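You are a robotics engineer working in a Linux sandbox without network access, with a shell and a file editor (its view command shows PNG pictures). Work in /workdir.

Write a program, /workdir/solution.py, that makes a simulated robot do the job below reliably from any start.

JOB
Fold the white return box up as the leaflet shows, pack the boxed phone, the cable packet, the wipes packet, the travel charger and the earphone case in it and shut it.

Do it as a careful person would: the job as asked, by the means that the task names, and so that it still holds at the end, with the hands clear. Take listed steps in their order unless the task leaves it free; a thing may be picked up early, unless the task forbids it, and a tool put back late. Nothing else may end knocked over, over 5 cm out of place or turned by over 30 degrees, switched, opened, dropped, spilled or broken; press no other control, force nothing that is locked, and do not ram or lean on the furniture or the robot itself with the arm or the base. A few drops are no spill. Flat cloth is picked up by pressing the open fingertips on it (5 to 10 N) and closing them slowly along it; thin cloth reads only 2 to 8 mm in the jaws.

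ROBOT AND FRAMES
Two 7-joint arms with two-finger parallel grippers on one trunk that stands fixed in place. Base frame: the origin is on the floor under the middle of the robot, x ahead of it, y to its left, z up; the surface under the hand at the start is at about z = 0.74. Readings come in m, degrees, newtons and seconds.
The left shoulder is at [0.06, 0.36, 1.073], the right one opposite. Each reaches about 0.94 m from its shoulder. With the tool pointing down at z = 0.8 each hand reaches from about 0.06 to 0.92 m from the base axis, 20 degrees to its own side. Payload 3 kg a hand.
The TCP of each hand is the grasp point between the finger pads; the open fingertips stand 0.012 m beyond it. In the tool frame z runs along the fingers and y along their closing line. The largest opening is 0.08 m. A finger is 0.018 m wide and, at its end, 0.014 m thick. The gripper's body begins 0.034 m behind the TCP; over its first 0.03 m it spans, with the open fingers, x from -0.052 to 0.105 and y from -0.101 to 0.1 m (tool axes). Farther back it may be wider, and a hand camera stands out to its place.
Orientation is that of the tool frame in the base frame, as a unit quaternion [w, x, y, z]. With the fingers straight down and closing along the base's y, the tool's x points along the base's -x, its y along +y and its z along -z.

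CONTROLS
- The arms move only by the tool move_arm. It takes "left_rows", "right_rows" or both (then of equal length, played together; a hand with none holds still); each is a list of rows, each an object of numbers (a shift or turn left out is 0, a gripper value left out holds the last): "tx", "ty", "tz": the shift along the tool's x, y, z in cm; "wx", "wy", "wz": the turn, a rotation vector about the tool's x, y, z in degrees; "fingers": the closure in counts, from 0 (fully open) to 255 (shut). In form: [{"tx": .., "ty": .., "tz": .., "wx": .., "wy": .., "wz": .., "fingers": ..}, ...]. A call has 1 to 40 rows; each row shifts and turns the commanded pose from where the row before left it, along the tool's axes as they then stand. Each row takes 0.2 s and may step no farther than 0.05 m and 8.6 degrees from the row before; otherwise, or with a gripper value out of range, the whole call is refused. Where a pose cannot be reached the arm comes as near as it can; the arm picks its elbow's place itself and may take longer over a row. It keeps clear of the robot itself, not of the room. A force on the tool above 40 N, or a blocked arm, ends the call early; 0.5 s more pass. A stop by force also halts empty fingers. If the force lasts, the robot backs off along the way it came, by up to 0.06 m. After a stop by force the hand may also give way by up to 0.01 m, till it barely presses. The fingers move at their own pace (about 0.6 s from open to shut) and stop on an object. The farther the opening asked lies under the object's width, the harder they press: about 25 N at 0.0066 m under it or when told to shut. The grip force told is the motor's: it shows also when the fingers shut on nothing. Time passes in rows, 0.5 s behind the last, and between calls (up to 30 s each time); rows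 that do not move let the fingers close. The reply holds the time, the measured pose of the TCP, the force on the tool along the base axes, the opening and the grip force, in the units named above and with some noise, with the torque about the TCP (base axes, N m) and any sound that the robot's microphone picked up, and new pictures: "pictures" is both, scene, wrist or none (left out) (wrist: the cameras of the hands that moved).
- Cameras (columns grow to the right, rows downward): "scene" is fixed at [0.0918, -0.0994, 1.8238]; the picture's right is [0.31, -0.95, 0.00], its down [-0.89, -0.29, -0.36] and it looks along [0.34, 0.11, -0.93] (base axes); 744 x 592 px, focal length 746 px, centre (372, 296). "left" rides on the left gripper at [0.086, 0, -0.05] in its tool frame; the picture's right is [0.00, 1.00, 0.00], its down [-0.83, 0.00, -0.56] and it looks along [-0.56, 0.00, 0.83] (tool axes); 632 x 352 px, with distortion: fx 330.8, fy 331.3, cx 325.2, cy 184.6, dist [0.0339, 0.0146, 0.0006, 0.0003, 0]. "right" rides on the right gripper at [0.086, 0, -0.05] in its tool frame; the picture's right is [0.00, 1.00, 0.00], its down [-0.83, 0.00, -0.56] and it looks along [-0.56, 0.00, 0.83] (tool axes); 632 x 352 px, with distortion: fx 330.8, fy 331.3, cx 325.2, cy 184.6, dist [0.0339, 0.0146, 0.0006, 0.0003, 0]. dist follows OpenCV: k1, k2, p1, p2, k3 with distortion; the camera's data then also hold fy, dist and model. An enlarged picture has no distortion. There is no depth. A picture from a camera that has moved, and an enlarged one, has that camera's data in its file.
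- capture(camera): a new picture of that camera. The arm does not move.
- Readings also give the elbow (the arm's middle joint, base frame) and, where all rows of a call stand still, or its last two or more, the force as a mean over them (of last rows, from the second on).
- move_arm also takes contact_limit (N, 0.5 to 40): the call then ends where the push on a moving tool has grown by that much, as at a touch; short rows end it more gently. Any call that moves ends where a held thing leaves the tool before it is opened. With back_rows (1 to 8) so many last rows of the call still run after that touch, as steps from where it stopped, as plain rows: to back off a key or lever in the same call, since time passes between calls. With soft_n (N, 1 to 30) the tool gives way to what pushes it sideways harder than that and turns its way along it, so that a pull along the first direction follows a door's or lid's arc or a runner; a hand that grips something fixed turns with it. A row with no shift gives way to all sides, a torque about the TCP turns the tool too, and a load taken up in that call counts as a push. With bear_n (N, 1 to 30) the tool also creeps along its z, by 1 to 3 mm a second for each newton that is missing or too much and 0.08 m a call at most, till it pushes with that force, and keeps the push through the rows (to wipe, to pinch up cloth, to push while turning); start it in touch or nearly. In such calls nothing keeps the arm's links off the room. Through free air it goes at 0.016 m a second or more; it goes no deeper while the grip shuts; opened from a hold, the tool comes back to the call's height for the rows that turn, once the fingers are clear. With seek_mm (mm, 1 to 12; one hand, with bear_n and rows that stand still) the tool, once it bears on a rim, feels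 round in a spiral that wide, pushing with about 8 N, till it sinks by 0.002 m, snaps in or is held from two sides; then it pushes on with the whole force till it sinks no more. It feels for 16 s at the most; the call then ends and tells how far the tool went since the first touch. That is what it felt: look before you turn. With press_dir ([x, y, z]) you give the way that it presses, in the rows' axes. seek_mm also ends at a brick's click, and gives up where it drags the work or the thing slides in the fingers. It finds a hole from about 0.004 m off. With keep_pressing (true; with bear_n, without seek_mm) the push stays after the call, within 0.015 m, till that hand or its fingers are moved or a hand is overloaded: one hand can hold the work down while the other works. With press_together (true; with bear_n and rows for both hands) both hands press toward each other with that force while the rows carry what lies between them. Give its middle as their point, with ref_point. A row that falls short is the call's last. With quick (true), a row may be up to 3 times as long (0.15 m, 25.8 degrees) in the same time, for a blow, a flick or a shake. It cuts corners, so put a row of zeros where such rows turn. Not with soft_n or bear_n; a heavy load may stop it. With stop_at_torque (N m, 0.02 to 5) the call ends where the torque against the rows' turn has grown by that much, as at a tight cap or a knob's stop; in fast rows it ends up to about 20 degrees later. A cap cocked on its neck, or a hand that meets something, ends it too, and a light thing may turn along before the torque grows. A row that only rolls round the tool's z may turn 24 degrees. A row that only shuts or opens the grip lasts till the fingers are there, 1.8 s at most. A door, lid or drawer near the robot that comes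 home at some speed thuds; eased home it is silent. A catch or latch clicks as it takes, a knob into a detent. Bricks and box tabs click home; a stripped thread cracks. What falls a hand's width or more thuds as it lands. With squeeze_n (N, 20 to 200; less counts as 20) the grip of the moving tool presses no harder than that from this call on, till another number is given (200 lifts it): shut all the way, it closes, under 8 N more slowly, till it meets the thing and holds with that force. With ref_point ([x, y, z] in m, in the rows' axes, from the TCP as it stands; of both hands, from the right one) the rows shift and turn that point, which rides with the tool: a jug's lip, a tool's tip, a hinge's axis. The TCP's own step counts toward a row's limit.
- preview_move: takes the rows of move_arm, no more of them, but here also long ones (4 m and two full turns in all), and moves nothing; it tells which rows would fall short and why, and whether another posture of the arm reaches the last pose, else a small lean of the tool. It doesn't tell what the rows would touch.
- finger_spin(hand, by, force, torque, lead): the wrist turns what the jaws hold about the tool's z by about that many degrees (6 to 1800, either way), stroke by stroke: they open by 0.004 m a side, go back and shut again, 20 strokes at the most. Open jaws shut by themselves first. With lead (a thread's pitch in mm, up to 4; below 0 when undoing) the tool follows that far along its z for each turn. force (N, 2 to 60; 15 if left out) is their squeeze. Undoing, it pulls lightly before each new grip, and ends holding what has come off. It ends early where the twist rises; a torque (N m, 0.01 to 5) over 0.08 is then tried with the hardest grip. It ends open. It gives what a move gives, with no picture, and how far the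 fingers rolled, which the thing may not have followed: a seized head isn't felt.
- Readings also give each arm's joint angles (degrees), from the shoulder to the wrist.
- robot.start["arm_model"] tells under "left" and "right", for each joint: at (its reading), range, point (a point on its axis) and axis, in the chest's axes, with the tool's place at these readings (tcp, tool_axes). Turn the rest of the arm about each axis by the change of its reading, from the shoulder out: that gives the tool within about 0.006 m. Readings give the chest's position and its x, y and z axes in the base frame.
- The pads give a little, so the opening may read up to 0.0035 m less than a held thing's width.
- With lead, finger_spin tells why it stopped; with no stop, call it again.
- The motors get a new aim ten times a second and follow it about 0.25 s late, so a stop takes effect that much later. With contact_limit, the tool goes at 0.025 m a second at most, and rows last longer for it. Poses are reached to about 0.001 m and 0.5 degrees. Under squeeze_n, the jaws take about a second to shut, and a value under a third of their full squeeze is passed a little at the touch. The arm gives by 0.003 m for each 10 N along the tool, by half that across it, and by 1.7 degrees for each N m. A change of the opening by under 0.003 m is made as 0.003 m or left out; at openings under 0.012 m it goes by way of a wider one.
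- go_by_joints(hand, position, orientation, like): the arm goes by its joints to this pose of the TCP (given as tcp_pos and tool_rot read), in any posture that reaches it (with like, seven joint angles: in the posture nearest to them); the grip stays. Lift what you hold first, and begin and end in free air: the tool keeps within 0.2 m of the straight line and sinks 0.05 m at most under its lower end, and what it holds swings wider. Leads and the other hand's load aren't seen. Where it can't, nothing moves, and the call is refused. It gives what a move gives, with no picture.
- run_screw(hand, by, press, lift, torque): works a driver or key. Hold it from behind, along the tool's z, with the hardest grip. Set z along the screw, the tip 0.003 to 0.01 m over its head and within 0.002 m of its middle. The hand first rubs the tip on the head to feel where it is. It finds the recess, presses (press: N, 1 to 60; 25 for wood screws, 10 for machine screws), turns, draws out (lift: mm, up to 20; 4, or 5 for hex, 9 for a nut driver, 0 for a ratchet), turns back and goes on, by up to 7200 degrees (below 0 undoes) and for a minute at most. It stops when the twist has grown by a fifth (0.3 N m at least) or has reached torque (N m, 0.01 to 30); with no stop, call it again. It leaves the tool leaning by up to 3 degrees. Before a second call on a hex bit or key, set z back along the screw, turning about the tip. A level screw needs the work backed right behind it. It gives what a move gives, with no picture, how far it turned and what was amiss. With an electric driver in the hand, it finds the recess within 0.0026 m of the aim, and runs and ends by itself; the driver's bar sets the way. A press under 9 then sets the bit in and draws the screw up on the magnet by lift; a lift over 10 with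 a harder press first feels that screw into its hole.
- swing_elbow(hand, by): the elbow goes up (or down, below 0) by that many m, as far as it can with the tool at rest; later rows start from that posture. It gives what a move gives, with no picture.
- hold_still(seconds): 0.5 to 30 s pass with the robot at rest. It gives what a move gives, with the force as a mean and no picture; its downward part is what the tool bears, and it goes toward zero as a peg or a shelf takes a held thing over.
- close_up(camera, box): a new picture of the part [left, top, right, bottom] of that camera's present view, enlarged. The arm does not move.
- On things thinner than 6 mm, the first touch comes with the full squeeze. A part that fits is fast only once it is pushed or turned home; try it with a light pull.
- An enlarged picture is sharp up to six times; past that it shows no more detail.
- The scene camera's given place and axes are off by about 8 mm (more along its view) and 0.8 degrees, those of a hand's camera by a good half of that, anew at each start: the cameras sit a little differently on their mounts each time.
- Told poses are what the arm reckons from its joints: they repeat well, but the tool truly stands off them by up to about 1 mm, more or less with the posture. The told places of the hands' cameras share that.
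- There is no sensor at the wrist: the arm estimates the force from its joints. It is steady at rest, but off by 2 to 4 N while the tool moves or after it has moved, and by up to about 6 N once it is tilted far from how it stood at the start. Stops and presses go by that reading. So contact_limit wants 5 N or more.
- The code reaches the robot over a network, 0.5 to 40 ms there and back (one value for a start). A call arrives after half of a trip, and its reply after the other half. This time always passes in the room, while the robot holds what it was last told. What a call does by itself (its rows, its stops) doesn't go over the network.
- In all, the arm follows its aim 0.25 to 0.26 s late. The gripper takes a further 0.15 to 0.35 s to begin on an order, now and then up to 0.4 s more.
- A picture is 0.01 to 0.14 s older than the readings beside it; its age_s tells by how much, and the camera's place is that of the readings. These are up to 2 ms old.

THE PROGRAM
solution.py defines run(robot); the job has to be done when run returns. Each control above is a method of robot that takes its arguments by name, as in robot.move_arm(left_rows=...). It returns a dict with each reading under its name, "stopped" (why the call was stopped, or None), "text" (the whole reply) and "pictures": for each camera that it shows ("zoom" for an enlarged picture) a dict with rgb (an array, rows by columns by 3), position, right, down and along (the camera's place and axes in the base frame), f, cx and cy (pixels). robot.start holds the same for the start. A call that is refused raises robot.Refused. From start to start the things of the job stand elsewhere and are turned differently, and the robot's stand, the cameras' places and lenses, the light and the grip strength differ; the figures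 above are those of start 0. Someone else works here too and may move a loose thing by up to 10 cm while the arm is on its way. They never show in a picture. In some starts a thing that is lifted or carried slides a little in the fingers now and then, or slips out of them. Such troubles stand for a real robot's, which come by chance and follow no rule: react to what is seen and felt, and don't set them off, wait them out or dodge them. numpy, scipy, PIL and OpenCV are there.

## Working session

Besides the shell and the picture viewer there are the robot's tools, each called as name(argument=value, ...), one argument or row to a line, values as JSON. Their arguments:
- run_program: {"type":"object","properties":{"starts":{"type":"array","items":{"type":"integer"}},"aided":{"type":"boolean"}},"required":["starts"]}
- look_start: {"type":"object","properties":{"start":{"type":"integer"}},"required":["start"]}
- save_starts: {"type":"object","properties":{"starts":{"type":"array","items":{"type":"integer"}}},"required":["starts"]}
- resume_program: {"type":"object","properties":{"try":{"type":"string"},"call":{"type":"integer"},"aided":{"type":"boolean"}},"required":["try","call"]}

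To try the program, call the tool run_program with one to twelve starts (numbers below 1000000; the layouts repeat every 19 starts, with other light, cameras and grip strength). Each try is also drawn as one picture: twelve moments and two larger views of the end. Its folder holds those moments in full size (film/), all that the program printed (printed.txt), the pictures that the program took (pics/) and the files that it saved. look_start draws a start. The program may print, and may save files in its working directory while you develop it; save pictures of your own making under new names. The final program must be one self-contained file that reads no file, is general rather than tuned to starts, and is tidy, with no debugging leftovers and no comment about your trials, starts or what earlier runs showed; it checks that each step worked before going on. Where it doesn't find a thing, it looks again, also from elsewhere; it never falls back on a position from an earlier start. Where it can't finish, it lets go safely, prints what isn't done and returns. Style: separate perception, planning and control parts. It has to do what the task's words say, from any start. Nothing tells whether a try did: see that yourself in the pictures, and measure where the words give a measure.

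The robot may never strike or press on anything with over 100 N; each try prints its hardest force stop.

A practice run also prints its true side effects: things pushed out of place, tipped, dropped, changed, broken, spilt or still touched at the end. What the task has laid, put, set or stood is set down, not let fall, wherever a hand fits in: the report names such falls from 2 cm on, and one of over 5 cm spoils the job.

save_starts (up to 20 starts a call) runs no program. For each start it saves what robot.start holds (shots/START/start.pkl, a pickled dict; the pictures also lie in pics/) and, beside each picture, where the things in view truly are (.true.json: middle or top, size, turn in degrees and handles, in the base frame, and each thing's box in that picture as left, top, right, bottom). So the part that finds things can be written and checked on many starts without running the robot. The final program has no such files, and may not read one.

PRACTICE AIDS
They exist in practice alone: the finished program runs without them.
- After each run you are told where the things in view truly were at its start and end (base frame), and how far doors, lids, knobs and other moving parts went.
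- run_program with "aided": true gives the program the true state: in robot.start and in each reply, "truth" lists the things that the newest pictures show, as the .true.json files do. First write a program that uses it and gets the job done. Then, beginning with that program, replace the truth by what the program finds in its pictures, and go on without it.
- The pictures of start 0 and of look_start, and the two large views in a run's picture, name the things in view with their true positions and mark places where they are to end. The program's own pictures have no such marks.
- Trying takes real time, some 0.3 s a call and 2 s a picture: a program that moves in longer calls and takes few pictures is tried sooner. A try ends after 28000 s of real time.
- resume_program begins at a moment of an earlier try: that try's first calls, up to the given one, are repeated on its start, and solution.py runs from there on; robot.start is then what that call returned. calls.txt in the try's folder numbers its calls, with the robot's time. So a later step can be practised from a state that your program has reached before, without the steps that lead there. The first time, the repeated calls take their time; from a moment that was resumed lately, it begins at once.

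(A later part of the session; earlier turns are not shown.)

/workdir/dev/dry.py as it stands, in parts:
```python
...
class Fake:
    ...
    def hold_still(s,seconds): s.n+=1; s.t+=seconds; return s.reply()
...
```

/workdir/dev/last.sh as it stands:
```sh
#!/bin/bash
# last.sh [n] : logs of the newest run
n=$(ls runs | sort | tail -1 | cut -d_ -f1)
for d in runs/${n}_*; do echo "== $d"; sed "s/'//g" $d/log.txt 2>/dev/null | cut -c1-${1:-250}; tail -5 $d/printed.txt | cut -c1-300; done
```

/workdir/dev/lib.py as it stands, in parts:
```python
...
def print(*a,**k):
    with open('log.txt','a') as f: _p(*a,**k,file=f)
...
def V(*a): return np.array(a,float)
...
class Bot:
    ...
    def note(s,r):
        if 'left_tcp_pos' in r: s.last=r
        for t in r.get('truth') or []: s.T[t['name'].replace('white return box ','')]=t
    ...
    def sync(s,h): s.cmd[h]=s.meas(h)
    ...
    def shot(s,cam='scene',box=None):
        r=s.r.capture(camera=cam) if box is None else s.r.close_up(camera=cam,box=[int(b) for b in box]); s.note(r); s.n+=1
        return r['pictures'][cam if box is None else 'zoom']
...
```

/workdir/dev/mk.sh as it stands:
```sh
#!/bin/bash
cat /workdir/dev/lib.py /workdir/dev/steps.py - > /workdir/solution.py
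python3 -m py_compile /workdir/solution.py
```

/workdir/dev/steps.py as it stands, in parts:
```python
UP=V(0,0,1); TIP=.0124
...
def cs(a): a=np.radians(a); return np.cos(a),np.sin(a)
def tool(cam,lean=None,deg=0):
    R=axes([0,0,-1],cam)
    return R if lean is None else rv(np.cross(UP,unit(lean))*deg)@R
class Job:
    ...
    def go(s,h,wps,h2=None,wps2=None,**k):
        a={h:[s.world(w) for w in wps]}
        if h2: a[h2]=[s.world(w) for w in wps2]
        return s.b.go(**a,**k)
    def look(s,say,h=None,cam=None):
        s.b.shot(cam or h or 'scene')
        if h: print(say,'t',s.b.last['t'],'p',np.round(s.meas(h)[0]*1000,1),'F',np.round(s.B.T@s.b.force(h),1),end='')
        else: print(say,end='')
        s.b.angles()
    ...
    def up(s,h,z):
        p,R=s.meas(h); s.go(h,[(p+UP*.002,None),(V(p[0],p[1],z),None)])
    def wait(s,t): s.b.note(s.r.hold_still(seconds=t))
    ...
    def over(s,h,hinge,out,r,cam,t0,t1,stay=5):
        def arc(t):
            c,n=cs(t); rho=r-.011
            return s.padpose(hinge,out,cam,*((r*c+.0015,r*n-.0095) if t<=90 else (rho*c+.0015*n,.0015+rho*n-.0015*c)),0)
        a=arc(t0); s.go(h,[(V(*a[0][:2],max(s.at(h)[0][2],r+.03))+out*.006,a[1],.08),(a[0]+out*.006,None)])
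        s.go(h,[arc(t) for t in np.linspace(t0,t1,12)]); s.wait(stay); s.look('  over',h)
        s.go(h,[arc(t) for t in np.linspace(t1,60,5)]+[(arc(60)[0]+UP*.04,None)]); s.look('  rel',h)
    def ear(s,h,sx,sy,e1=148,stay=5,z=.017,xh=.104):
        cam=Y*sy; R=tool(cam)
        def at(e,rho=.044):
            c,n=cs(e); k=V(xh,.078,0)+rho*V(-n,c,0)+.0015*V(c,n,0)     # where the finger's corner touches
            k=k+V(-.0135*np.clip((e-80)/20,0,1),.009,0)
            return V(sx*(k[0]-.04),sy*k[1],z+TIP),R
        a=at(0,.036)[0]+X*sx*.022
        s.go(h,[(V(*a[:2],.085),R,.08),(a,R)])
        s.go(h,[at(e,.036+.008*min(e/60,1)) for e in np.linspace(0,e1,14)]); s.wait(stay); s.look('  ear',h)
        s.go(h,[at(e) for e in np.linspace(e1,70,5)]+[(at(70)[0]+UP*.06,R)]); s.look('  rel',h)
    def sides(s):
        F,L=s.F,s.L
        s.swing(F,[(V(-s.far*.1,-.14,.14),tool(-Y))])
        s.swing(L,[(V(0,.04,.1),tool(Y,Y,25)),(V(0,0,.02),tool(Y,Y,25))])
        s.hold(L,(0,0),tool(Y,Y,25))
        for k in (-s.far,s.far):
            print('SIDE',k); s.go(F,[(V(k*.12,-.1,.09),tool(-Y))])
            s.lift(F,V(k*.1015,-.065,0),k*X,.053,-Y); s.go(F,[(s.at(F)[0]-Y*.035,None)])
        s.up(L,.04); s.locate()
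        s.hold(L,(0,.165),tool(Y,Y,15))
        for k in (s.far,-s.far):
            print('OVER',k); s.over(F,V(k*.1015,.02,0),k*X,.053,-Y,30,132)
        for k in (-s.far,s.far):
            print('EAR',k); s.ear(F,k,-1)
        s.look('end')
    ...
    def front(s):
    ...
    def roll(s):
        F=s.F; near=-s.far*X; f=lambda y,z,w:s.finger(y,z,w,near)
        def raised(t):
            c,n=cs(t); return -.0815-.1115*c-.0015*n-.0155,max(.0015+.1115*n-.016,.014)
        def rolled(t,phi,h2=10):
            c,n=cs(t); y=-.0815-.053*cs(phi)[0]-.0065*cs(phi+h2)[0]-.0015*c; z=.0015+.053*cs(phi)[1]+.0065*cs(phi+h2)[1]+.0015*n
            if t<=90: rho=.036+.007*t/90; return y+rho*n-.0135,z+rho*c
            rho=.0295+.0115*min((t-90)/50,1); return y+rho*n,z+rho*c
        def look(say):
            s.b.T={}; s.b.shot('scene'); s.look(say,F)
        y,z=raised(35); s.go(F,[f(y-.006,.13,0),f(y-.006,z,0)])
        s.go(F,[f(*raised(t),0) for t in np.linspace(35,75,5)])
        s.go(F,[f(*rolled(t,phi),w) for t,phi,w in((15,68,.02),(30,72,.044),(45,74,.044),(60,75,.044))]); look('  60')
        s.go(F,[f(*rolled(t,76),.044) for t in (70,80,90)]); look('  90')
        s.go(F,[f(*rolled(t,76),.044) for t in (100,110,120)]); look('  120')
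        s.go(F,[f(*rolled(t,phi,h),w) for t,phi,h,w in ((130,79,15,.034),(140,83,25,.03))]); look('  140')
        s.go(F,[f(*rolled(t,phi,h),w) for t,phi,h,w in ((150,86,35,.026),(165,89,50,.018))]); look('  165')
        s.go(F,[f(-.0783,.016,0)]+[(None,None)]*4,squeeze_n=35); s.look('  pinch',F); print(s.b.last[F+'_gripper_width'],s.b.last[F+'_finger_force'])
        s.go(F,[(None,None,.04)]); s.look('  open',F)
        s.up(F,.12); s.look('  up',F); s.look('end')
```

```bash
cd /workdir; for d in runs/00[3-9]* runs/01[0-2]* runs/02[1-4]*; do if grep -qE "side'?: ?1[3-7][0-9]" $d/log.txt $d/printed.txt 2>/dev/null; then echo == $d; cat $d/log.txt $d/printed.txt 2>/dev/null | sed "s/'//g" | grep -E -A1 "side: ?1[3-7][0-9]" | cut -c1-230 | head -12; fi; done; cat runs/028_start8/log.txt | sed "s/'//g" | cut -c1-200; sed -n '55,70p' runs/024_start8/calls.txt | cut -c1-120
```

```text
== runs/011_start8
150 F [7.763  0.8578 7.7   ]   ANG  {right side: 144.4, left side: 0.9, right back ear: -21.4, right front ear: -21.5} [[0.501, -0.013, 0.741], 177.0, 0]
rel F [-0.2702  1.1862 -2.5   ]   ANG  {right side: 86.3, left side: 0.9, right back ear: -11.1, right front ear: -11.1} [[0.501, -0.013, 0.741], 177.0, 0]
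--
175 F [ 8.7206 -6.8993 24.2   ]   ANG  {right side: 160.4, left side: 0.9, right back ear: -70.8, right front ear: -71.5} [[0.501, -0.013, 0.741], 177.0, 0]
rel F [-0.3641  1.0805 -1.4   ]   ANG  {right side: 91.5, left side: 0.9, right back ear: -35.6, right front ear: -36.0} [[0.501, -0.013, 0.741], 177.0, 0]
== runs/024_start8
  over t 72.9 p [34.4 20.2 46.8] F [3.  0.2 0.8]   ANG  {left side: 75.0, right side: 131.0} [[0.502, -0.013, 0.741], 177.0, 0]
  rel t 74.6 p [89.  19.4 88. ] F [ 0.6  1.  -2. ]   ANG  {left side: 75.0, right side: 75.7} [[0.502, -0.013, 0.742], 177.0, 0]
  hold [ 1.4  2.2 12.7] [ 4.7  4.5 31.1] [  0.3   0.5 -12.8]
FRONT
  z0 0.5 edge -1.1 z 0.3 f0 -0.9 f 11.8
  top t 116.5 p [  -0.3 -138.6   59.7] F [  3.2 -10.6   5.6]   {inner: 31.1, wall top: 15.7, r fe: 81.8, r side: 68.8, l side: 68.4, l fe: 85.0} [[0.502, -0.013, 0.741], 177.0, 0]
  rel t 117.9 p [   0.4 -156.5   27.4] F [-0.3  3.1  0.1]   {inner: 12.6, wall top: 3.2, r fe: 81.8, r side: 68.8, l side: 68.4, l fe: 85.0} [[0.502, -0.013, 0.741], 177.0, 0]
  stand t 120.2 p [  -0.5 -106.2   54.9] F [-0.5 -1.6  5.8]   {inner: 71.7, wall top: 13.3, r fe: 81.8, r side: 68.8, l side: 68.4, l fe: 85.0} [[0.502, -0.013, 0.741], 177.0, 0]
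  pinch t 123.3 p [  -0.4 -140.2   49.7] F [ 0.9 -2.4  0. ]   {inner: 77.3, wall top: 12.5, r fe: 81.8, r side: 68.8, l side: 68.4, l fe: 85.0} [[0.502, -0.013, 0.741], 177.0, 0]
0.0025 26.4
  45 t 125.0 p [  -0.2 -124.    87.4] F [-3.2 -3.5 -2.6]   {inner: 43.6, wall top: 6.7, front: 41.5, r fe: 81.8, r side: 68.8, l side: 68.4, l fe: 85.0} [[0.502, -0.013, 0.741], 177.0, 0]
  88 t 126.8 p [ -0.5 -84.8 106.9] F [ 2.7 -4.4  9.2]   {inner: 8.9, front: 84.4, r fe: 87.3, r side: 68.8, l side: 68.4, l fe: 87.3} [[0.502, -0.013, 0.741], 177.0, 0]
  free t 133.1 p [   0.5 -110.3  150.1] F [ 0.8  2.9 -1.6]   {inner: 29.3, wall top: 3.1, front: 45.3, r fe: 85.2, r side: 68.8, l side: 68.4, l fe: 85.0} [[0.502, -0.013, 0.741], 177.0, 0]
  hold [ 1.9  3.7 16.5] [ 1.1  1.1 24.5] [ 0.5  0.9 -9.8]
  up t 141.9 p [  0.3 -98.6 109.9] F [ 0.1  0.2 -0.8]   {inner: 40.0, wall top: 5.5, front: 68.8, r fe: 85.2, r side: 68.8, l side: 68.4, l fe: 85.0} [[0.502, -0.013, 0.742], 177.0, 0]
  60 t 143.5 p [ -0.6 -82.6  95.6] F [1.  0.3 1.5]   {inner: 52.9, wall top: 8.5, front: 89.9, r fe: 98.0, r side: 68.8, l side: 68.4, l fe: 98.3} [[0.502, -0.013, 0.741], 177.0, 0]
  90 t 144.4 p [ -0.4 -70.8  81.1] F [ 0.8 -2.1 17. ]   {inner: 61.0, wall top: 10.1, front: 96.5, r fe: 111.7, r side: 68.8, l side: 68.4, l fe: 112.1} [[0.502, -0.013, 0.741], 177.0, 0]
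[41] t=145.6 stopped in row 3 (left hand): the force on the tool passed its limit at 50 N (the readings are from after the stop); the commanded pose is now the measured one
  120 t 145.6 p [ -2.  -69.6  80.8] F [ 0.8 -0.1  7.3]   {inner: 60.6, wall top: 11.6, front: 95.9, r fe: 110.8, r side: 68.8, l side: 68.4, l fe: 110.7} [[0.503, -0.014, 0.741], 177.0, 0]
[43] t=146.4 stopped in row 2 (left hand): the force on the tool passed its limit at 46 N (the readings are from after the stop); the commanded pose is now the measured one
  150 t 146.4 p [ -1.9 -65.6  80.7] F [-0.6  2.8  2.8]   {inner: 66.7, wall top: 10.5, front: 91.7, r fe: 104.8, r side: 68.8, l side: 68.4, l fe: 104.9} [[0.503, -0.014, 0.741], 177.0, 0]
[45] t=147.4 stopped in row 2 (left hand): the force on the tool passed its limit at 44 N (the readings are from after the stop); the commanded pose is now the measured one
  170 t 147.4 p [ -2.1 -65.1  80.6] F [-1.9  1.   0.9]   {inner: 69.8, wall top: 11.1, front: 89.5, r fe: 102.2, r side: 68.8, l side: 68.4, l fe: 102.3} [[0.503, -0.014, 0.741], 177.0, 0]
[47] t=148.3 stopped in row 2 (left hand): the force on the tool passed its limit at 41 N (the readings are from after the stop); the commanded pose is now the measured one
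  pinch t 148.3 p [ -2.4 -60.5  79.1] F [1.6 0.8 1.6]   {inner: 73.4, wall top: 10.4, front: 88.9, r fe: 100.8, r side: 68.8, l side: 68.4, l fe: 101.0} [[0.503, -0.014, 0.741], 177.0, 0]
0.0167 1.7
  open t 149.1 p [ -2.7 -61.7  77.4] F [2.3 2.4 1.6]   {inner: 68.4, wall top: 11.3, front: 94.1, r fe: 106.9, r side: 68.8, l side: 68.4, l fe: 107.1} [[0.503, -0.014, 0.741], 177.0, 0]
  up t 150.2 p [ -2.3 -62.1 117.3] F [-0.2  1.3 -2.1]   {inner: 40.5, wall top: 4.0, front: 69.6, r fe: 85.4, r side: 68.8, l side: 68.4, l fe: 85.1} [[0.503, -0.014, 0.742], 177.0, 1]
end   {inner: 40.5, wall top: 4.0, front: 69.5, r fe: 85.3, r side: 68.8, l side: 75.3, l fe: 85.1} [[0.503, -0.014, 0.742], 177.0, 1]
55 85.2 s capture
56 87.1 s move_arm
57 87.1 s capture
58 88.7 s move_arm
59 92.0 s move_arm
60 97.5 s hold_still
61 97.5 s capture
62 99.5 s move_arm
63 99.6 s capture
64 99.6 s capture
```

```bash
cd /workdir; cat runs/024_start8/log.txt | sed "s/'//g" | cut -c1-190; cat runs/024_start8/calls.txt | cut -c1-60 | head -56 | tr '\n' ';'
```

```text
  hold [ 2.4  2.3 14.9] [ 2.2  3.  26.8] [  0.6   0.6 -10.9]
SIDE 1
  z0 0.4 edge -0.7 z 0.5 [17.6 -1.5  7.7]
  first t 18.4 p [112.2 -65.1  24.8] F [14.8 -1.7 -0.2]   ANG  {right side: 11.6} [[0.503, -0.014, 0.741], 176.0, 0]
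  rest t 19.8 p [116.9 -65.1  14.9] F [ 0.6  2.2 -0.8]   ANG  {} [[0.503, -0.014, 0.741], 176.0, 0]
  top t 23.7 p [ 78.3 -64.8  72.9] F [11.  -3.8 18.7]   ANG  {right side: 74.5} [[0.503, -0.014, 0.741], 176.0, 0]
  rel t 25.4 p [120.2 -65.2  85.2] F [ 1.3 -0.2 -1.9]   ANG  {right side: 28.0} [[0.503, -0.014, 0.741], 176.0, 0]
SIDE -1
  z0 0.5 edge -0.5 z 0.9 [-16.8   1.9  -0.2]
  first t 35.7 p [-111.9  -66.9   27.5] F [-16.7   0.8  -3.3]   ANG  {right side: 28.0, left side: 14.6} [[0.502, -0.013, 0.741], 177.0, 0]
  rest t 37.1 p [-116.8  -65.3   14.9] F [ 0.6  2.1 -1.6]   ANG  {right side: 28.0} [[0.502, -0.013, 0.741], 177.0, 0]
  top t 41.0 p [-79.1 -65.1  72.9] F [-8.8 -1.8 11. ]   ANG  {right side: 28.0, left side: 74.1} [[0.501, -0.013, 0.741], 177.0, 0]
  rel t 42.9 p [-120.5  -65.    85.7] F [2.3 0.1 0.6]   ANG  {right side: 28.0, left side: 30.3} [[0.501, -0.013, 0.741], 177.0, 0]
  hold [ 1.9  0.7 15.3] [ 3.8  1.7 27.3] [  0.5   0.2 -10.6]
OVER -1
  over t 60.5 p [-35.4  19.9  47.1] F [-2.   0.4  4.1]   ANG  {left side: 129.9, right side: 28.0} [[0.501, -0.013, 0.741], 177.0, 0]
  rel t 62.3 p [-90.2  20.   88.9] F [-0.5  0.5 -1.3]   ANG  {left side: 75.0, right side: 28.0} [[0.501, -0.013, 0.742], 177.0, 0]
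OVER 1
  over t 72.9 p [34.4 20.2 46.8] F [3.  0.2 0.8]   ANG  {left side: 75.0, right side: 131.0} [[0.502, -0.013, 0.741], 177.0, 0]
  rel t 74.6 p [89.  19.4 88. ] F [ 0.6  1.  -2. ]   ANG  {left side: 75.0, right side: 75.7} [[0.502, -0.013, 0.742], 177.0, 0]
EAR 1
  ear t 85.2 p [ 25.5 -50.7  29.8] F [-0.6  1.  -0.1]   ANG  {left side: 75.0, right side: 69.6, right front ear: 146.3} [[0.502, -0.013, 0.742], 177.0, 0]
  rel t 87.1 p [  22.8 -104.1   89.6] F [ 0.2  1.8 -2.1]   ANG  {left side: 75.0, right side: 69.6, right front ear: 85.2} [[0.502, -0.013, 0.742], 177.0, 0]
EAR -1
  ear t 97.5 p [-25.7 -51.1  29.6] F [ 1.7  0.3 -0.7]   ANG  {left front ear: 145.8, left side: 69.0, right side: 69.6, right front ear: 85.2} [[0.502, -0.013, 0.742], 177.0, 0]
  rel t 99.5 p [ -23.7 -103.7   88.9] F [-0.7  1.4 -0.6]   ANG  {left front ear: 85.0, left side: 69.0, right side: 69.6, right front ear: 81.8} [[0.502, -0.013, 0.742], 177.0, 0]
end   ANG  {left front ear: 85.0, left side: 69.0, right side: 69.6, right front ear: 81.8} [[0.502, -0.013, 0.742], 177.0, 0]
1 0.0 s capture;2 3.4 s go_by_joints;3 5.7 s go_by_joints;4 7.0 s move_arm;5 7.9 s move_arm;6 8.8 s move_arm;7 9.7 s move_arm;8 10.6 s move_arm;9 11.9 s move_arm;10 13.2 s move_arm;11 14.7 s move_arm;12 18.4 s move_arm;13 18.4 s capture;14 19.8 s move_arm;15 19.8 s capture;16 23.7 s move_arm;17 23.7 s capture;18 25.4 s move_arm;19 25.4 s capture;20 26.2 s move_arm;21 28.1 s move_arm;22 29.2 s move_arm;23 30.5 s move_arm;24 32.0 s move_arm;25 35.7 s move_arm;26 35.8 s capture;27 37.1 s move_arm;28 37.1 s capture;29 41.0 s move_arm;30 41.0 s capture;31 42.9 s move_arm;32 42.9 s capture;33 44.4 s move_arm;34 45.3 s move_arm;35 45.3 s capture;36 47.0 s move_arm;37 47.9 s move_arm;38 48.9 s move_arm;39 49.8 s move_arm;40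 52.0 s move_arm;41 55.0 s move_arm;42 60.5 s hold_still;43 60.5 s capture;44 62.3 s move_arm;45 62.4 s capture;46 64.5 s move_arm;47 67.4 s move_arm;48 72.9 s hold_still;49 72.9 s capture;50 74.6 s move_arm;51 74.6 s capture;52 76.4 s move_arm;53 79.7 s move_arm;54 85.2 s hold_still;55 85.2 s capture;56 87.1 s move_arm;
```

```bash
cd /workdir
python3 - <<'E'
import re
s=open('dev/steps.py').read()
a=s.index('    def ear(s'); b=s.index('    def sides(s')
s=s[:a]+'''    def ear(s,h,sx,sy,e1=153,stay=5,z=.024,xh=.1025):
        R=tool(Y*sy); w=.054
        def corner(e,rho):
            c,n=cs(e); return V(xh,.078)+rho*V(-n,c)+.0015*V(c,n)
        def at(e,rho=.044):
            k=corner(e,rho); return V(sx*(k[0]+.0135*(1-np.clip((e-80)/20,0,1))+w/2),sy*(k[1]+.009),z+TIP),R
        k=corner(e1,.044); out=xh+.001; end=V(sx*(k[0]+out)/2,sy*(k[1]+.009),z+TIP)
        a=at(-25,.036)[0]+X*sx*.01
        s.go(h,[(V(*a[:2],.085),R,w),(a,R)])
        s.go(h,[at(e,.036+.008*np.clip(e/60,0,1)) for e in np.linspace(-15,115,11)]+[(end,R)],step=.01)
        s.go(h,[(None,None,out-k[0])]); s.wait(stay); s.look('  ear',h)
        s.go(h,[(None,None,w)])
        s.go(h,[at(e) for e in np.linspace(115,70,4)]+[(at(70)[0]+UP*.06,R)]); s.look('  rel',h)
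    def resumed(s,h):
        p,R=s.at(h); s.go(h,[(p+UP*.03,None)]); s.b.sync(h)
'''+s[b:]
open('dev/steps.py','w').write(s)
E
dev/mk.sh <<'E'
def run(robot):
    s=Job(robot); F,L=s.F,s.L
    try:
        for k in (s.far,-s.far):
            print('OVER',k); s.over(F,V(k*.1015,.02,0),k*X,.053,-Y,30,145)
        for k in (-s.far,s.far):
            print('EAR',k); s.ear(F,k,-1)
        s.look('end'); s.resumed(L)
        s.front()
    except RuntimeError: s.look('failed')
E
python3 dev/dry.py 2>&1 | tail -3; cat dev/dry.py | head -30
```

```text
    st=int(sys.argv[1]); S=pickle.load(open(f'/workdir/shots/{st}/start.pkl','rb')); T=list(truth(st).values())
           ~~~~~~~~^^^
IndexError: list index out of range
#!/usr/bin/env python3
"""kinematic dry run of solution.py: dry.py START [trace file to take the last poses from]"""
import sys,os,pickle,json,runpy,numpy as np
sys.path.insert(0,'/workdir/dev')
from kin import *
from util import truth
st=int(sys.argv[1]); S=pickle.load(open(f'/workdir/shots/{st}/start.pkl','rb')); T=list(truth(st).values())
quat=lambda q:Rot.from_quat([q[1],q[2],q[3],q[0]]).as_matrix()
class Fake:
    class Refused(Exception): pass
    def __init__(s):
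        s.q={h:np.array(S[h+'_joint angles']) for h in('left','right')}; s.cmd={h:fk(h,s.q[h]) for h in s.q}; s.w={h:.08 for h in s.q}; s.t=0; s.n=0
        if len(sys.argv)>2:
            l=[x for x in open(sys.argv[2]).read().split('\n') if x][-1]; Q=json.loads(l)
            s.q={h:np.array(Q[h]) for h in s.q}; s.cmd={h:fk(h,s.q[h]) for h in s.q}
        s.start=s.reply(); s.start['pictures']=S['pictures']; s.start['arm_model']=S['arm_model']
    def reply(s):
        r={'t':s.t,'stopped':None,'text':'','truth':T,'pictures':{k:S['pictures']['scene'] for k in('scene','left','right','zoom')}}
        for h in s.q:
            p,R=s.cmd[h]; q=Rot.from_matrix(R).as_quat(); p=p.copy(); p[2]=max(p[2],.754)
            r.update({h+'_tcp_pos':p,h+'_tool_rot':[q[3],*q[:3]],h+'_ft_force':[0,0,3000*(p[2]-s.cmd[h][0][2])],h+'_ft_torque':[0,0,0],h+'_gripper_width':s.w[h],h+'_finger_force':0,h+'_joint angles':s.q[h]})
        return r
    def check(s,bad):
        g=gap(s.q['left'],s.q['right']); big=gap(s.q['left'],s.q['right'],('body','body2','cam','blk'))
        if g[0]<.01: bad['gap']=min(bad.get('gap',(1,)),(round(g[0],3),)+g[1:])
        if big[0]<.025: bad['arm']=min(bad.get('arm',(1,)),(round(big[0],3),)+big[1:])
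        for h in s.q:
            if margin(s.q[h])<8: bad[h+' limit']=s.q[h].round()
        y=min(min(a[1],b[1])-r for n,a,b,r in caps('right',s.q['right']))
        if y<-.575: bad['wall']=round(y,3)
```

resume_program(
  try="024_start8",
  call=39,
  aided=true,
)

```text
start 8: the program ran to its end; ended at 79 s after 16 calls; force stops 1, the hardest at 40 N; side effects: rb box lid is still touched; rb box right front ear is still touched; picture: runs/030_start8/film.png
truly, at the start (base frame, m): white return box middle [0.502, -0.014, 0.741], turned 177.0 degrees; boxed phone middle [0.452, 0.429, 0.748], turned -30.0 degrees; white return box inside top [0.502, -0.015, 0.743], turned 177.0 degrees; cable packet middle [0.37, 0.25, 0.75], turned -161.0 degrees; wipes packet middle [0.507, -0.411, 0.749], turned -101.0 degrees; travel charger middle [0.595, -0.471, 0.751], turned -32.0 degrees; earphone case middle [0.358, -0.402, 0.751], turned -89.0 degrees; white return box lid flap middle [0.484, -0.323, 0.741], turned to 0.0 degrees (shut 90.0, open 0.0); white return box lid middle [0.49, -0.225, 0.741], turned to 0.0 degrees (shut 90.0, open 0.0); white return box left lid wing middle [0.607, -0.235, 0.741], turned to 0.0 degrees (shut 90.0, open 0.0); white return box right front ear middle [0.381, 0.101, 0.741], turned to -0.0 degrees (shut 90.0, open 0.0); white return box right side middle [0.374, -0.006, 0.741], turned to 0.0 degrees (shut 90.0, open 0.0); white return box front wall middle [0.509, 0.094, 0.741], turned to -0.0 degrees (shut 90.0, open 0.0); white return box wall top middle [0.51, 0.124, 0.741], turned to -0.0 degrees (shut 90.0, open 0.0); white return box inner wall middle [0.512, 0.153, 0.741], turned to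 -0.0 degrees (shut 90.0, open 0.0); white return box right lid wing middle [0.372, -0.221, 0.741], turned to 0.0 degrees (shut 90.0, open 0.0)
truly, at the end (base frame, m): white return box middle [0.518, -0.024, 0.742], turned 174.0 degrees; boxed phone middle [0.452, 0.429, 0.748], turned -30.0 degrees; white return box inside top [0.517, -0.025, 0.743], turned 174.0 degrees; earphone case middle [0.358, -0.402, 0.751], turned -89.0 degrees; white return box back wall middle [0.506, -0.131, 0.741], turned to 0.2 degrees (shut 90.0, open 0.0); white return box lid middle [0.495, -0.234, 0.741], turned to 0.0 degrees (shut 90.0, open 0.0); white return box right back ear middle [0.407, -0.12, 0.768], turned to -1.4 degrees (shut 90.0, open 0.0); white return box left back ear middle [0.611, -0.142, 0.768], turned to -0.4 degrees (shut 90.0, open 0.0); white return box right side middle [0.419, -0.013, 0.768], turned to 96.0 degrees (shut 90.0, open 0.0); white return box right lid wing middle [0.378, -0.225, 0.742], turned to 0.4 degrees (shut 90.0, open 0.0); white return box front wall middle [0.529, 0.084, 0.742], turned to -0.9 degrees (shut 90.0, open 0.0); white return box wall top middle [0.532, 0.114, 0.742], turned to 0.9 degrees (shut 90.0, open 0.0); white return box left lid wing middle [0.612, -0.25, 0.742], turned to 0.3 degrees (shut 90.0, open 0.0); white return box inner wall middle [0.535, 0.143, 0.742], turned to 1.2 degrees (shut 90.0, open 0.0); white return box left side middle [0.623, -0.035, 0.768], turned to 81.0 degrees (shut 90.0, open 0.0); white return box left front ear middle [0.634, 0.072, 0.768], turned to -0.4 degrees (shut 90.0, open 0.0)
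truly, parts that move: white return box lid flap turns from 90 (shut) to 0 (open) degrees: 0 at the start, 0 to 0 on the way, 0 at the end; white return box lid turns from 90 (shut) to 0 (open) degrees: 0 at the start, -0.1 to 0.1 on the way, 0 at the end; white return box left lid wing turns from 90 (shut) to 0 (open) degrees: 0 at the start, 0 to 0.3 on the way, 0.3 at the end; white return box right front ear turns from 90 (shut) to 0 (open) degrees: -0 at the start, -0.2 to 25.5 on the way, 25.5 at the end; white return box right side turns from 90 (shut) to 0 (open) degrees: 0 at the start, 0 to 142.1 on the way, 96 at the end; white return box front wall turns from 90 (shut) to 0 (open) degrees: -0 at the start, -0.9 to -0 on the way, -0.9 at the end; white return box wall top turns from 90 (shut) to 0 (open) degrees: -0 at the start, -0 to 0.9 on the way, 0.9 at the end; white return box inner wall turns from 90 (shut) to 0 (open) degrees: -0 at the start, -0 to 1.2 on the way, 1.2 at the end
```

```bash
cd /workdir; dev/last.sh 230
```

```text
== runs/030_start8
OVER -1
  over t 60.5 p [-29.7  18.8  41.2] F [-4.6 -0.7  6.5]   {l fe: -8.7, l side: 140.3, l be: -8.9} [[0.501, -0.013, 0.741], 177.0, 0]
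  rel t 62.4 p [-90.2  18.8  88.2] F [-0.9  0.5 -0.7]   {l side: 81.3} [[0.501, -0.013, 0.742], 177.0, 0]
OVER 1
  over t 72.9 p [29.1 19.7 40.1] F [ 5.2 -0.1  2.9]   {l side: 81.3, r be: -12.7, r side: 142.1} [[0.502, -0.013, 0.741], 177.0, 0]
  rel t 74.7 p [89.9 19.6 87.3] F [ 0.6  0.7 -2.4]   {l side: 81.3, r side: 82.3} [[0.502, -0.013, 0.742], 177.0, 0]
EAR 1
[13] t=79.0 stopped in row 10 (left hand): the force on the tool passed its limit at 40 N (the readings are from after the stop); the commanded pose is now the measured one
failed   {l side: 81.3, r be: -1.4, r side: 96.0, r fe: 25.5, inner: 1.2} [[0.518, -0.024, 0.742], 174.0, 0]
```

```bash
cd /workdir
python3 - <<'E'
s=open('dev/steps.py').read()
s=s.replace("""k=corner(e,rho); return V(sx*(k[0]+.0135*(1-np.clip((e-80)/20,0,1))+w/2),sy*(k[1]+.009),z+TIP),R""",
"""k=corner(e,rho); lam=11*np.clip((100-e)/40,0,1); Q=tool(Y*sy,X*sx,lam); c,n=cs(lam)
            return V(sx*(k[0]+.0135*(1-np.clip((e-80)/20,0,1))),sy*(k[1]+.009),z)+V(sx*c,0,-n)*w/2-Q[:,2]*TIP,Q""")
s=s.replace("""a=at(-25,.036)[0]+X*sx*.01
        s.go(h,[(V(*a[:2],.085),R,w),(a,R)])""","""a,Q=at(-15,.036); a=a+X*sx*.012
        s.go(h,[(V(*a[:2],.085),Q,w),(a,Q)])""").replace("np.linspace(-15,115,11)","np.linspace(-5,115,11)").replace("z=.024,xh","z=.020,xh")
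open('dev/steps.py','w').write(s)
E
grep -n "" runs/030_start8/calls.txt | sed -n '38,56p' | cut -c1-50 | tr '\n' ';'
dev/mk.sh <<'E'
def run(robot):
    s=Job(robot); F,L=s.F,s.L
    try:
        for k in (s.far,-s.far):
            print('OVER',k); s.over(F,V(k*.1015,.02,0),k*X,.053,-Y,30,149)
        for k in (-s.far,s.far):
            print('EAR',k); s.ear(F,k,-1)
        s.look('end'); s.resumed(L)
        s.front()
    except RuntimeError: s.look('failed')
E
```

```text
38:38 48.9 s move_arm;39:39 49.8 s move_arm;40:40 49.8 s capture;41:41 52.0 s move_arm;42:42 55.0 s move_arm;43:43 60.5 s hold_still;44:44 60.5 s capture;45:45 62.4 s move_arm;46:46 62.4 s capture;47:47 64.5 s move_arm;48:48 67.4 s move_arm;49:49 72.9 s hold_still;50:50 72.9 s capture;51:51 74.7 s move_arm;52:52 74.7 s capture;53:53 76.6 s move_arm;54:54 79.0 s move_arm;55:55 79.0 s capture;
```

resume_program(
  try="024_start8",
  call=39,
  aided=true,
)

```text
start 8: the program ran to its end; ended at 146 s after 63 calls; force stops 0; side effects: rb box lid is still touched; picture: runs/031_start8/film.png
truly, at the start (base frame, m): white return box middle [0.502, -0.014, 0.741], turned 177.0 degrees; boxed phone middle [0.452, 0.429, 0.748], turned -30.0 degrees; white return box inside top [0.502, -0.015, 0.743], turned 177.0 degrees; cable packet middle [0.37, 0.25, 0.75], turned -161.0 degrees; wipes packet middle [0.507, -0.411, 0.749], turned -101.0 degrees; travel charger middle [0.595, -0.471, 0.751], turned -32.0 degrees; earphone case middle [0.358, -0.402, 0.751], turned -89.0 degrees; white return box lid flap middle [0.484, -0.323, 0.741], turned to 0.0 degrees (shut 90.0, open 0.0); white return box lid middle [0.49, -0.225, 0.741], turned to 0.0 degrees (shut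 90.0, open 0.0); white return box left lid wing middle [0.607, -0.235, 0.741], turned to 0.0 degrees (shut 90.0, open 0.0); white return box right front ear middle [0.381, 0.101, 0.741], turned to -0.0 degrees (shut 90.0, open 0.0); white return box right side middle [0.374, -0.006, 0.741], turned to 0.0 degrees (shut 90.0, open 0.0); white return box front wall middle [0.509, 0.094, 0.741], turned to -0.0 degrees (shut 90.0, open 0.0); white return box wall top middle [0.51, 0.124, 0.741], turned to -0.0 degrees (shut 90.0, open 0.0); white return box inner wall middle [0.512, 0.153, 0.741], turned to -0.0 degrees (shut 90.0, open 0.0); white return box right lid wing middle [0.372, -0.221, 0.741], turned to 0.0 degrees (shut 90.0, open 0.0)
truly, at the end (base frame, m): white return box middle [0.502, -0.013, 0.742], turned 177.0 degrees; boxed phone middle [0.452, 0.429, 0.748], turned -30.0 degrees; white return box inside top [0.502, -0.015, 0.743], turned 177.0 degrees; cable packet middle [0.37, 0.25, 0.75], turned -161.0 degrees; earphone case middle [0.358, -0.402, 0.751], turned -89.0 degrees; white return box back wall middle [0.497, -0.122, 0.741], turned to -0.1 degrees (shut 90.0, open 0.0); white return box lid middle [0.491, -0.225, 0.741], turned to 0.1 degrees (shut 90.0, open 0.0); white return box inner wall middle [0.508, 0.115, 0.809], turned to 30.1 degrees (shut 90.0, open 0.0); white return box wall top middle [0.508, 0.108, 0.781], turned to 5.2 degrees (shut 90.0, open 0.0); white return box left back ear middle [0.602, -0.126, 0.768], turned to 0.1 degrees (shut 90.0, open 0.0); white return box right back ear middle [0.39, -0.116, 0.768], turned to -4.4 degrees (shut 90.0, open 0.0); white return box front wall middle [0.507, 0.087, 0.76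], turned to 44.0 degrees (shut 90.0, open 0.0); white return box left lid wing middle [0.609, -0.234, 0.742], turned to 0.2 degrees (shut 90.0, open 0.0); white return box right lid wing middle [0.374, -0.222, 0.742], turned to 0.3 degrees (shut 90.0, open 0.0); white return box left front ear middle [0.582, 0.061, 0.772], turned to 89.7 degrees (shut 90.0, open 0.0); white return box right front ear middle [0.43, 0.068, 0.771], turned to 89.8 degrees (shut 90.0, open 0.0)
truly, parts that move: white return box lid flap turns from 90 (shut) to 0 (open) degrees: 0 at the start, 0 to 0 on the way, 0 at the end; white return box lid turns from 90 (shut) to 0 (open) degrees: 0 at the start, 0 to 0.1 on the way, 0.1 at the end; white return box left lid wing turns from 90 (shut) to 0 (open) degrees: 0 at the start, 0 to 0.3 on the way, 0.2 at the end; white return box right front ear turns from 90 (shut) to 0 (open) degrees: -0 at the start, -18.2 to 153.3 on the way, 89.8 at the end; white return box right side turns from 90 (shut) to 0 (open) degrees: 0 at the start, 0 to 144.4 on the way, 82.9 at the end; white return box front wall turns from 90 (shut) to 0 (open) degrees: -0 at the start, -0.5 to 83.1 on the way, 44 at the end; white return box wall top turns from 90 (shut) to 0 (open) degrees: -0 at the start, -0 to 17.6 on the way, 5.2 at the end; white return box inner wall turns from 90 (shut) to 0 (open) degrees: -0 at the start, -0 to 75.4 on the way, 30.1 at the end
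```

```bash
cd /workdir; dev/last.sh 230
```

```text
== runs/031_start8
OVER -1
  over t 59.8 p [-28.4  19.7  39.6] F [-6.2 -2.   7.3]   {l fe: -14.2, l side: 142.9, l be: -14.4, r side: 28.1} [[0.501, -0.013, 0.741], 177.0, 0]
  rel t 61.5 p [-89.4  19.   88.7] F [-0.1  0.6  0.2]   {l side: 82.7, r side: 28.1} [[0.501, -0.013, 0.742], 177.0, 0]
OVER 1
  over t 72.2 p [27.7 20.7 38.7] F [ 8. -0.  7.]   {l side: 82.7, r be: -18.4, r side: 144.4, r fe: -18.2} [[0.502, -0.013, 0.741], 177.0, 0]
  rel t 73.9 p [90.1 19.6 87.4] F [-1.2  2.1 -0.4]   {l side: 82.7, r be: -4.4, r side: 83.5, r fe: -4.2} [[0.502, -0.013, 0.742], 177.0, 0]
EAR 1
  ear t 87.3 p [ 92.2 -49.1  31.6] F [ 0.1  3.2 -4. ]   {l side: 82.7, r be: -4.4, wall top: 1.3, r side: 88.9, r fe: 153.2} [[0.502, -0.013, 0.742], 177.0, 0]
  rel t 90.2 p [ 103.9 -103.7   88.3] F [ 1.5  2.1 -1.2]   {l side: 82.7, r be: -4.4, wall top: 1.3, r side: 83.0, r fe: 89.8} [[0.502, -0.013, 0.742], 177.0, 0]
EAR -1
  ear t 104.2 p [-92.6 -50.   33.1] F [ 0.6  1.2 -1.1]   {l fe: 153.3, l side: 89.3, r be: -4.4, wall top: 1.3, r side: 83.0, r fe: 89.8} [[0.502, -0.013, 0.742], 177.0, 0]
  rel t 107.2 p [-103.5 -104.5   88.4] F [ 0.1  1.3 -1.8]   {l fe: 89.7, l side: 81.6, r be: -4.4, wall top: 1.3, r side: 83.0, r fe: 89.8} [[0.502, -0.013, 0.742], 177.0, 0]
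end   {l fe: 89.7, l side: 81.6, r be: -4.4, wall top: 1.3, r side: 83.0, r fe: 89.8} [[0.502, -0.013, 0.742], 177.0, 0]
  hold [ 2.8  2.5 15.4] [ 1.9  2.6 24.9] [  0.7   0.6 -10.5]
FRONT
  z0 0.5 edge -1.1 z 0.4 f0 -1.1 f 11.4
  top t 123.9 p [  -1.2 -137.2   57.5] F [ 0.8 -6.2  2.9]   {inner: 30.5, r be: -4.4, wall top: 17.6, r fe: 89.8, r side: 83.0, l side: 81.6, l fe: 89.7} [[0.502, -0.013, 0.741], 177.0, 0]
  rel t 125.2 p [  -0.  -157.1   26.9] F [ 0.8  1.1 -0.4]   {inner: 12.5, r be: -4.4, wall top: 5.1, r fe: 89.8, r side: 83.0, l side: 81.6, l fe: 89.7} [[0.502, -0.013, 0.741], 177.0, 0]
  stand t 127.6 p [  -0.9 -107.1   51.8] F [ 0.1 -4.1  3.2]   {inner: 66.0, r be: -4.4, wall top: 16.1, front: 1.7, r fe: 89.8, r side: 83.0, l side: 81.6, l fe: 89.7} [[0.502, -0.013, 0.741], 177.0, 0]
  pinch t 130.6 p [  -0.6 -140.2   48.9] F [-0.4 -0.1  2.5]   {inner: 75.4, r be: -4.4, wall top: 14.7, r fe: 89.8, r side: 83.0, l side: 81.6, l fe: 89.7} [[0.502, -0.013, 0.741], 177.0, 0]
0.0025 26.1
  45 t 132.4 p [  -0.7 -124.8   86.6] F [-1.7 -2.7 -1.1]   {inner: 42.8, r be: -4.4, wall top: 8.4, front: 40.2, r fe: 89.8, r side: 83.0, l side: 81.6, l fe: 89.7} [[0.502, -0.013, 0.741], 177.0, 0]
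  88 t 134.1 p [ -0.4 -86.  106.4] F [-1.2 -2.9  9.9]   {inner: 9.9, r be: -4.4, wall top: 1.0, front: 82.5, r fe: 89.8, r side: 83.0, l side: 81.6, l fe: 89.7} [[0.502, -0.013, 0.741], 177.0, 0]
  free t 140.7 p [  -0.1 -111.7  149. ] F [-0.7  2.   0. ]   {inner: 30.1, r be: -4.4, wall top: 5.2, front: 44.1, r fe: 89.8, r side: 82.9, l side: 81.6, l fe: 89.7} [[0.502, -0.013, 0.741], 177.0, 0]
  hold [-0.9  1.3 13.2] [ 5.2  2.  31.4] [ -0.2   0.3 -12.3]
```

```bash
cd /workdir
tail -2 runs/031_start8/calls.txt
python3 - <<'E'
s=open('dev/steps.py').read()
a=s.index("        s.go(F,[f(*raised(t),0) for t in np.linspace(35,75,5)])")
s=s[:a]+'''        s.go(F,[f(*raised(t),0) for t in np.linspace(35,75,5)])
        s.go(F,[f(*rolled(t,phi),w) for t,phi,w in((15,72,.02),(30,80,.044),(45,85,.044),(60,87,.044))]); look('  60')
        s.go(F,[f(*rolled(t,88,15),.044) for t in (70,80,90)]); look('  90')
        s.go(F,[f(*rolled(t,88,h),.044) for t,h in ((100,20),(110,25),(120,30))]); look('  120')
        s.go(F,[f(*rolled(t,phi,h),w) for t,phi,h,w in ((130,88,40,.04),(140,88,50,.034))]); look('  140')
        s.go(F,[f(*rolled(t,phi,h),w) for t,phi,h,w in ((150,88,60,.028),(165,89,70,.02))]); look('  165')
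        s.go(F,[f(-.0783,.016,0)]+[(None,None)]*4,squeeze_n=35); s.look('  pinch',F); print(s.b.last[F+'_gripper_width'],s.b.last[F+'_finger_force'])
        s.go(F,[(None,None,.04)]); s.look('  open',F)
        s.up(F,.12); s.look('  up',F); s.look('end')
'''
open('dev/steps.py','w').write(s)
E
dev/mk.sh <<'E'
def run(robot):
    s=Job(robot); F,L=s.F,s.L
    try:
        s.roll()
    except RuntimeError: s.look('failed')
E
```

```text
101 144.9 s move_arm
102 146.0 s move_arm
```

resume_program(
  try="031_start8",
  call=102,
  aided=true,
)

```text
start 8: the program ran to its end; ended at 162 s after 25 calls; force stops 0; side effects: rb box lid is still touched; picture: runs/032_start8/film.png
truly, at the start (base frame, m): white return box middle [0.502, -0.014, 0.741], turned 177.0 degrees; boxed phone middle [0.452, 0.429, 0.748], turned -30.0 degrees; white return box inside top [0.502, -0.015, 0.743], turned 177.0 degrees; cable packet middle [0.37, 0.25, 0.75], turned -161.0 degrees; wipes packet middle [0.507, -0.411, 0.749], turned -101.0 degrees; travel charger middle [0.595, -0.471, 0.751], turned -32.0 degrees; earphone case middle [0.358, -0.402, 0.751], turned -89.0 degrees; white return box lid flap middle [0.484, -0.323, 0.741], turned to 0.0 degrees (shut 90.0, open 0.0); white return box lid middle [0.49, -0.225, 0.741], turned to 0.0 degrees (shut 90.0, open 0.0); white return box left lid wing middle [0.607, -0.235, 0.741], turned to 0.0 degrees (shut 90.0, open 0.0); white return box right front ear middle [0.381, 0.101, 0.741], turned to -0.0 degrees (shut 90.0, open 0.0); white return box right side middle [0.374, -0.006, 0.741], turned to 0.0 degrees (shut 90.0, open 0.0); white return box front wall middle [0.509, 0.094, 0.741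], turned to -0.0 degrees (shut 90.0, open 0.0); white return box wall top middle [0.51, 0.124, 0.741], turned to -0.0 degrees (shut 90.0, open 0.0); white return box inner wall middle [0.512, 0.153, 0.741], turned to -0.0 degrees (shut 90.0, open 0.0); white return box right lid wing middle [0.372, -0.221, 0.741], turned to 0.0 degrees (shut 90.0, open 0.0)
truly, at the end (base frame, m): white return box middle [0.502, -0.013, 0.742], turned 177.0 degrees; boxed phone middle [0.452, 0.429, 0.748], turned -30.0 degrees; white return box inside top [0.502, -0.015, 0.743], turned 177.0 degrees; cable packet middle [0.37, 0.25, 0.75], turned -161.0 degrees; earphone case middle [0.358, -0.402, 0.751], turned -89.0 degrees; white return box back wall middle [0.497, -0.122, 0.741], turned to -0.1 degrees (shut 90.0, open 0.0); white return box lid middle [0.492, -0.224, 0.741], turned to 0.1 degrees (shut 90.0, open 0.0); white return box inner wall middle [0.507, 0.082, 0.805], turned to 68.5 degrees (shut 90.0, open 0.0); white return box wall top middle [0.508, 0.102, 0.786], turned to 24.7 degrees (shut 90.0, open 0.0); white return box front wall middle [0.507, 0.085, 0.762], turned to 51.1 degrees (shut 90.0, open 0.0); white return box right front ear middle [0.431, 0.069, 0.771], turned to 88.5 degrees (shut 90.0, open 0.0); white return box left back ear middle [0.601, -0.126, 0.768], turned to 0.1 degrees (shut 90.0, open 0.0); white return box right back ear middle [0.39, -0.115, 0.768], turned to -4.4 degrees (shut 90.0, open 0.0); white return box left lid wing middle [0.609, -0.233, 0.742], turned to 0.3 degrees (shut 90.0, open 0.0); white return box right lid wing middle [0.374, -0.222, 0.742], turned to 0.3 degrees (shut 90.0, open 0.0); white return box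 right side middle [0.398, -0.008, 0.768], turned to 83.8 degrees (shut 90.0, open 0.0)
truly, parts that move: white return box lid flap turns from 90 (shut) to 0 (open) degrees: 0 at the start, 0 to 0 on the way, 0 at the end; white return box lid turns from 90 (shut) to 0 (open) degrees: 0 at the start, -0.1 to 0.6 on the way, 0.1 at the end; white return box left lid wing turns from 90 (shut) to 0 (open) degrees: 0 at the start, 0 to 0.3 on the way, 0.3 at the end; white return box right front ear turns from 90 (shut) to 0 (open) degrees: -0 at the start, -18.2 to 153.3 on the way, 88.5 at the end; white return box right side turns from 90 (shut) to 0 (open) degrees: 0 at the start, 0 to 144.4 on the way, 83.8 at the end; white return box front wall turns from 90 (shut) to 0 (open) degrees: -0 at the start, -0.5 to 90.6 on the way, 51.1 at the end; white return box wall top turns from 90 (shut) to 0 (open) degrees: -0 at the start, -0 to 42.5 on the way, 24.7 at the end; white return box inner wall turns from 90 (shut) to 0 (open) degrees: -0 at the start, -0 to 116.3 on the way, 68.5 at the end
```

```bash
cd /workdir; dev/last.sh 230
```

```text
== runs/032_start8
  60 t 150.6 p [ -0.1 -84.7  95.4] F [-0.8  1.4  1.1]   {inner: 55.4, wall top: 11.7, front: 84.2, l fe: 89.7, r fe: 89.8, r be: -4.4, r side: 82.9} [[0.502, -0.013, 0.741], 177.0, 0]
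  90 t 151.8 p [  0.  -73.8  76.5] F [-0.9  2.4  2. ]   {wall top: 15.6, inner: 73.2, r fe: 89.8, r be: -4.4, r side: 82.9, l side: 81.6} [[0.502, -0.013, 0.741], 177.0, 0]
  120 t 152.9 p [  0.3 -69.9  57.6] F [-1.5 -0.2  6.3]   {wall top: 15.8, inner: 102.9, r fe: 91.8, r be: -4.4, r side: 82.9, l side: 82.3, front: 90.6} [[0.502, -0.013, 0.741], 177.0, 0]
  140 t 154.4 p [  0.2 -65.5  48.5] F [ 0.9  2.4 17.3]   {inner: 109.3, wall top: 21.0, front: 90.6, r fe: 91.2, r be: -4.4, r side: 83.5, l side: 83.3} [[0.502, -0.013, 0.741], 177.0, 0]
  165 t 155.8 p [  0.  -68.4  41.6] F [ 0.6  9.4 25.3]   {inner: 113.6, wall top: 29.2, r be: -4.4, r side: 84.7, l side: 84.6, front: 89.4} [[0.502, -0.013, 0.741], 177.0, 0]
  pinch t 157.5 p [ -0.  -72.8  34.7] F [-2.  11.6 11.9]   {inner: 116.3, wall top: 42.5, r be: -4.4, r side: 86.2, l side: 86.2, front: 89.5} [[0.502, -0.013, 0.742], 177.0, 0]
0.0214 21.1
  open t 160.2 p [  0.7 -76.3  34.5] F [ 1.8  6.  -0.1]   {inner: 111.1, wall top: 41.1, r be: -4.4, r side: 87.5, l side: 87.5, front: 88.7} [[0.502, -0.013, 0.742], 177.0, 0]
  up t 161.6 p [  0.5 -77.  120.2] F [ 1.6  2.8 -1.4]   {inner: 68.5, wall top: 24.7, r be: -4.4, r side: 83.8, l side: 82.9, front: 51.1} [[0.502, -0.013, 0.742], 177.0, 0]
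end   {inner: 68.5, wall top: 24.7, r be: -4.4, r side: 83.8, l side: 82.9, front: 51.1, r fe: 88.5} [[0.502, -0.013, 0.742], 177.0, 0]
```

```bash
cd /workdir; sed -n '118,127p' runs/032_start8/calls.txt | tr '\n' ';'; tail -5 runs/032_start8/trace.txt | cut -c1-250
dev/mk.sh <<'E'
def run(robot):
    s=Job(robot); F,L=s.F,s.L; near=-s.far*X
    def look(say):
        s.b.T={}; s.b.shot('scene'); s.look(say,F); print('   w',s.b.last[F+'_gripper_width'],s.b.last[F+'_finger_force'])
    try:
        look('start')
        s.b.note(robot.hold_still(seconds=3)); look('wait')
        s.go(F,[(V(0,-.076,.033),tool(near),0)]+[(None,None)]*8,squeeze_n=60); look('60'); print(s.b.last['text'][-300:])
        s.b.note(robot.hold_still(seconds=3)); look('wait')
        s.go(F,[(V(0,-.078,.030),tool(near),0)]+[(None,None)]*8,squeeze_n=80); look('80'); print(s.b.last['text'][-300:])
        s.go(F,[(None,None,.04)]); look('open')
        s.up(F,.12); look('up')
    except RuntimeError: s.look('failed')
E
```

```text
118 155.8 s move_arm;119 155.8 s capture;120 155.8 s capture;121 157.5 s move_arm;122 157.5 s capture;123 160.2 s move_arm;124 160.2 s capture;125 161.6 s move_arm;126 161.6 s capture;127 161.6 s capture;13 154.4 l* p 505 52 788 e -0.3 -2.5 7.7 F -1 -2 17 w34 sw39 m47 | r  p 494 -172 757 e 0.1 0.1 0.0 F -3 -1 32 w80 sw26 m36 | gap 83 body/blk 
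16 155.8 l* p 505 55 782 e -0.3 -5.8 11.6 F -1 -9 25 w30 sw39 m47 | r  p 494 -172 757 e 0.1 0.1 0.0 F -2 -1 32 w80 sw26 m36 | gap 86 body/blk 
19 157.5 l* p 505 59 775 e -0.2 -5.5 6.3 F 1 -12 12 w21 sw40 m46 | r  p 494 -172 757 e 0.1 0.1 0.0 F -3 -1 32 w80 sw26 m36 | gap 87 body/blk {'squeeze_n': 35}
21 160.2 l* p 505 63 774 e -0.8 -1.9 6.1 F -2 -6 -0 w41 sw39 m46 | r  p 494 -172 757 e 0.1 0.1 0.0 F -3 -1 32 w80 sw26 m36 | gap 91 body/blk 
23 161.6 l* p 505 64 860 e 0.3 0.7 0.2 F -2 -3 -1 w40 sw38 m48 | r  p 494 -172 757 e 0.1 0.1 0.0 F -3 -2 32 w80 sw26 m36 | gap 119 body/l7 
```

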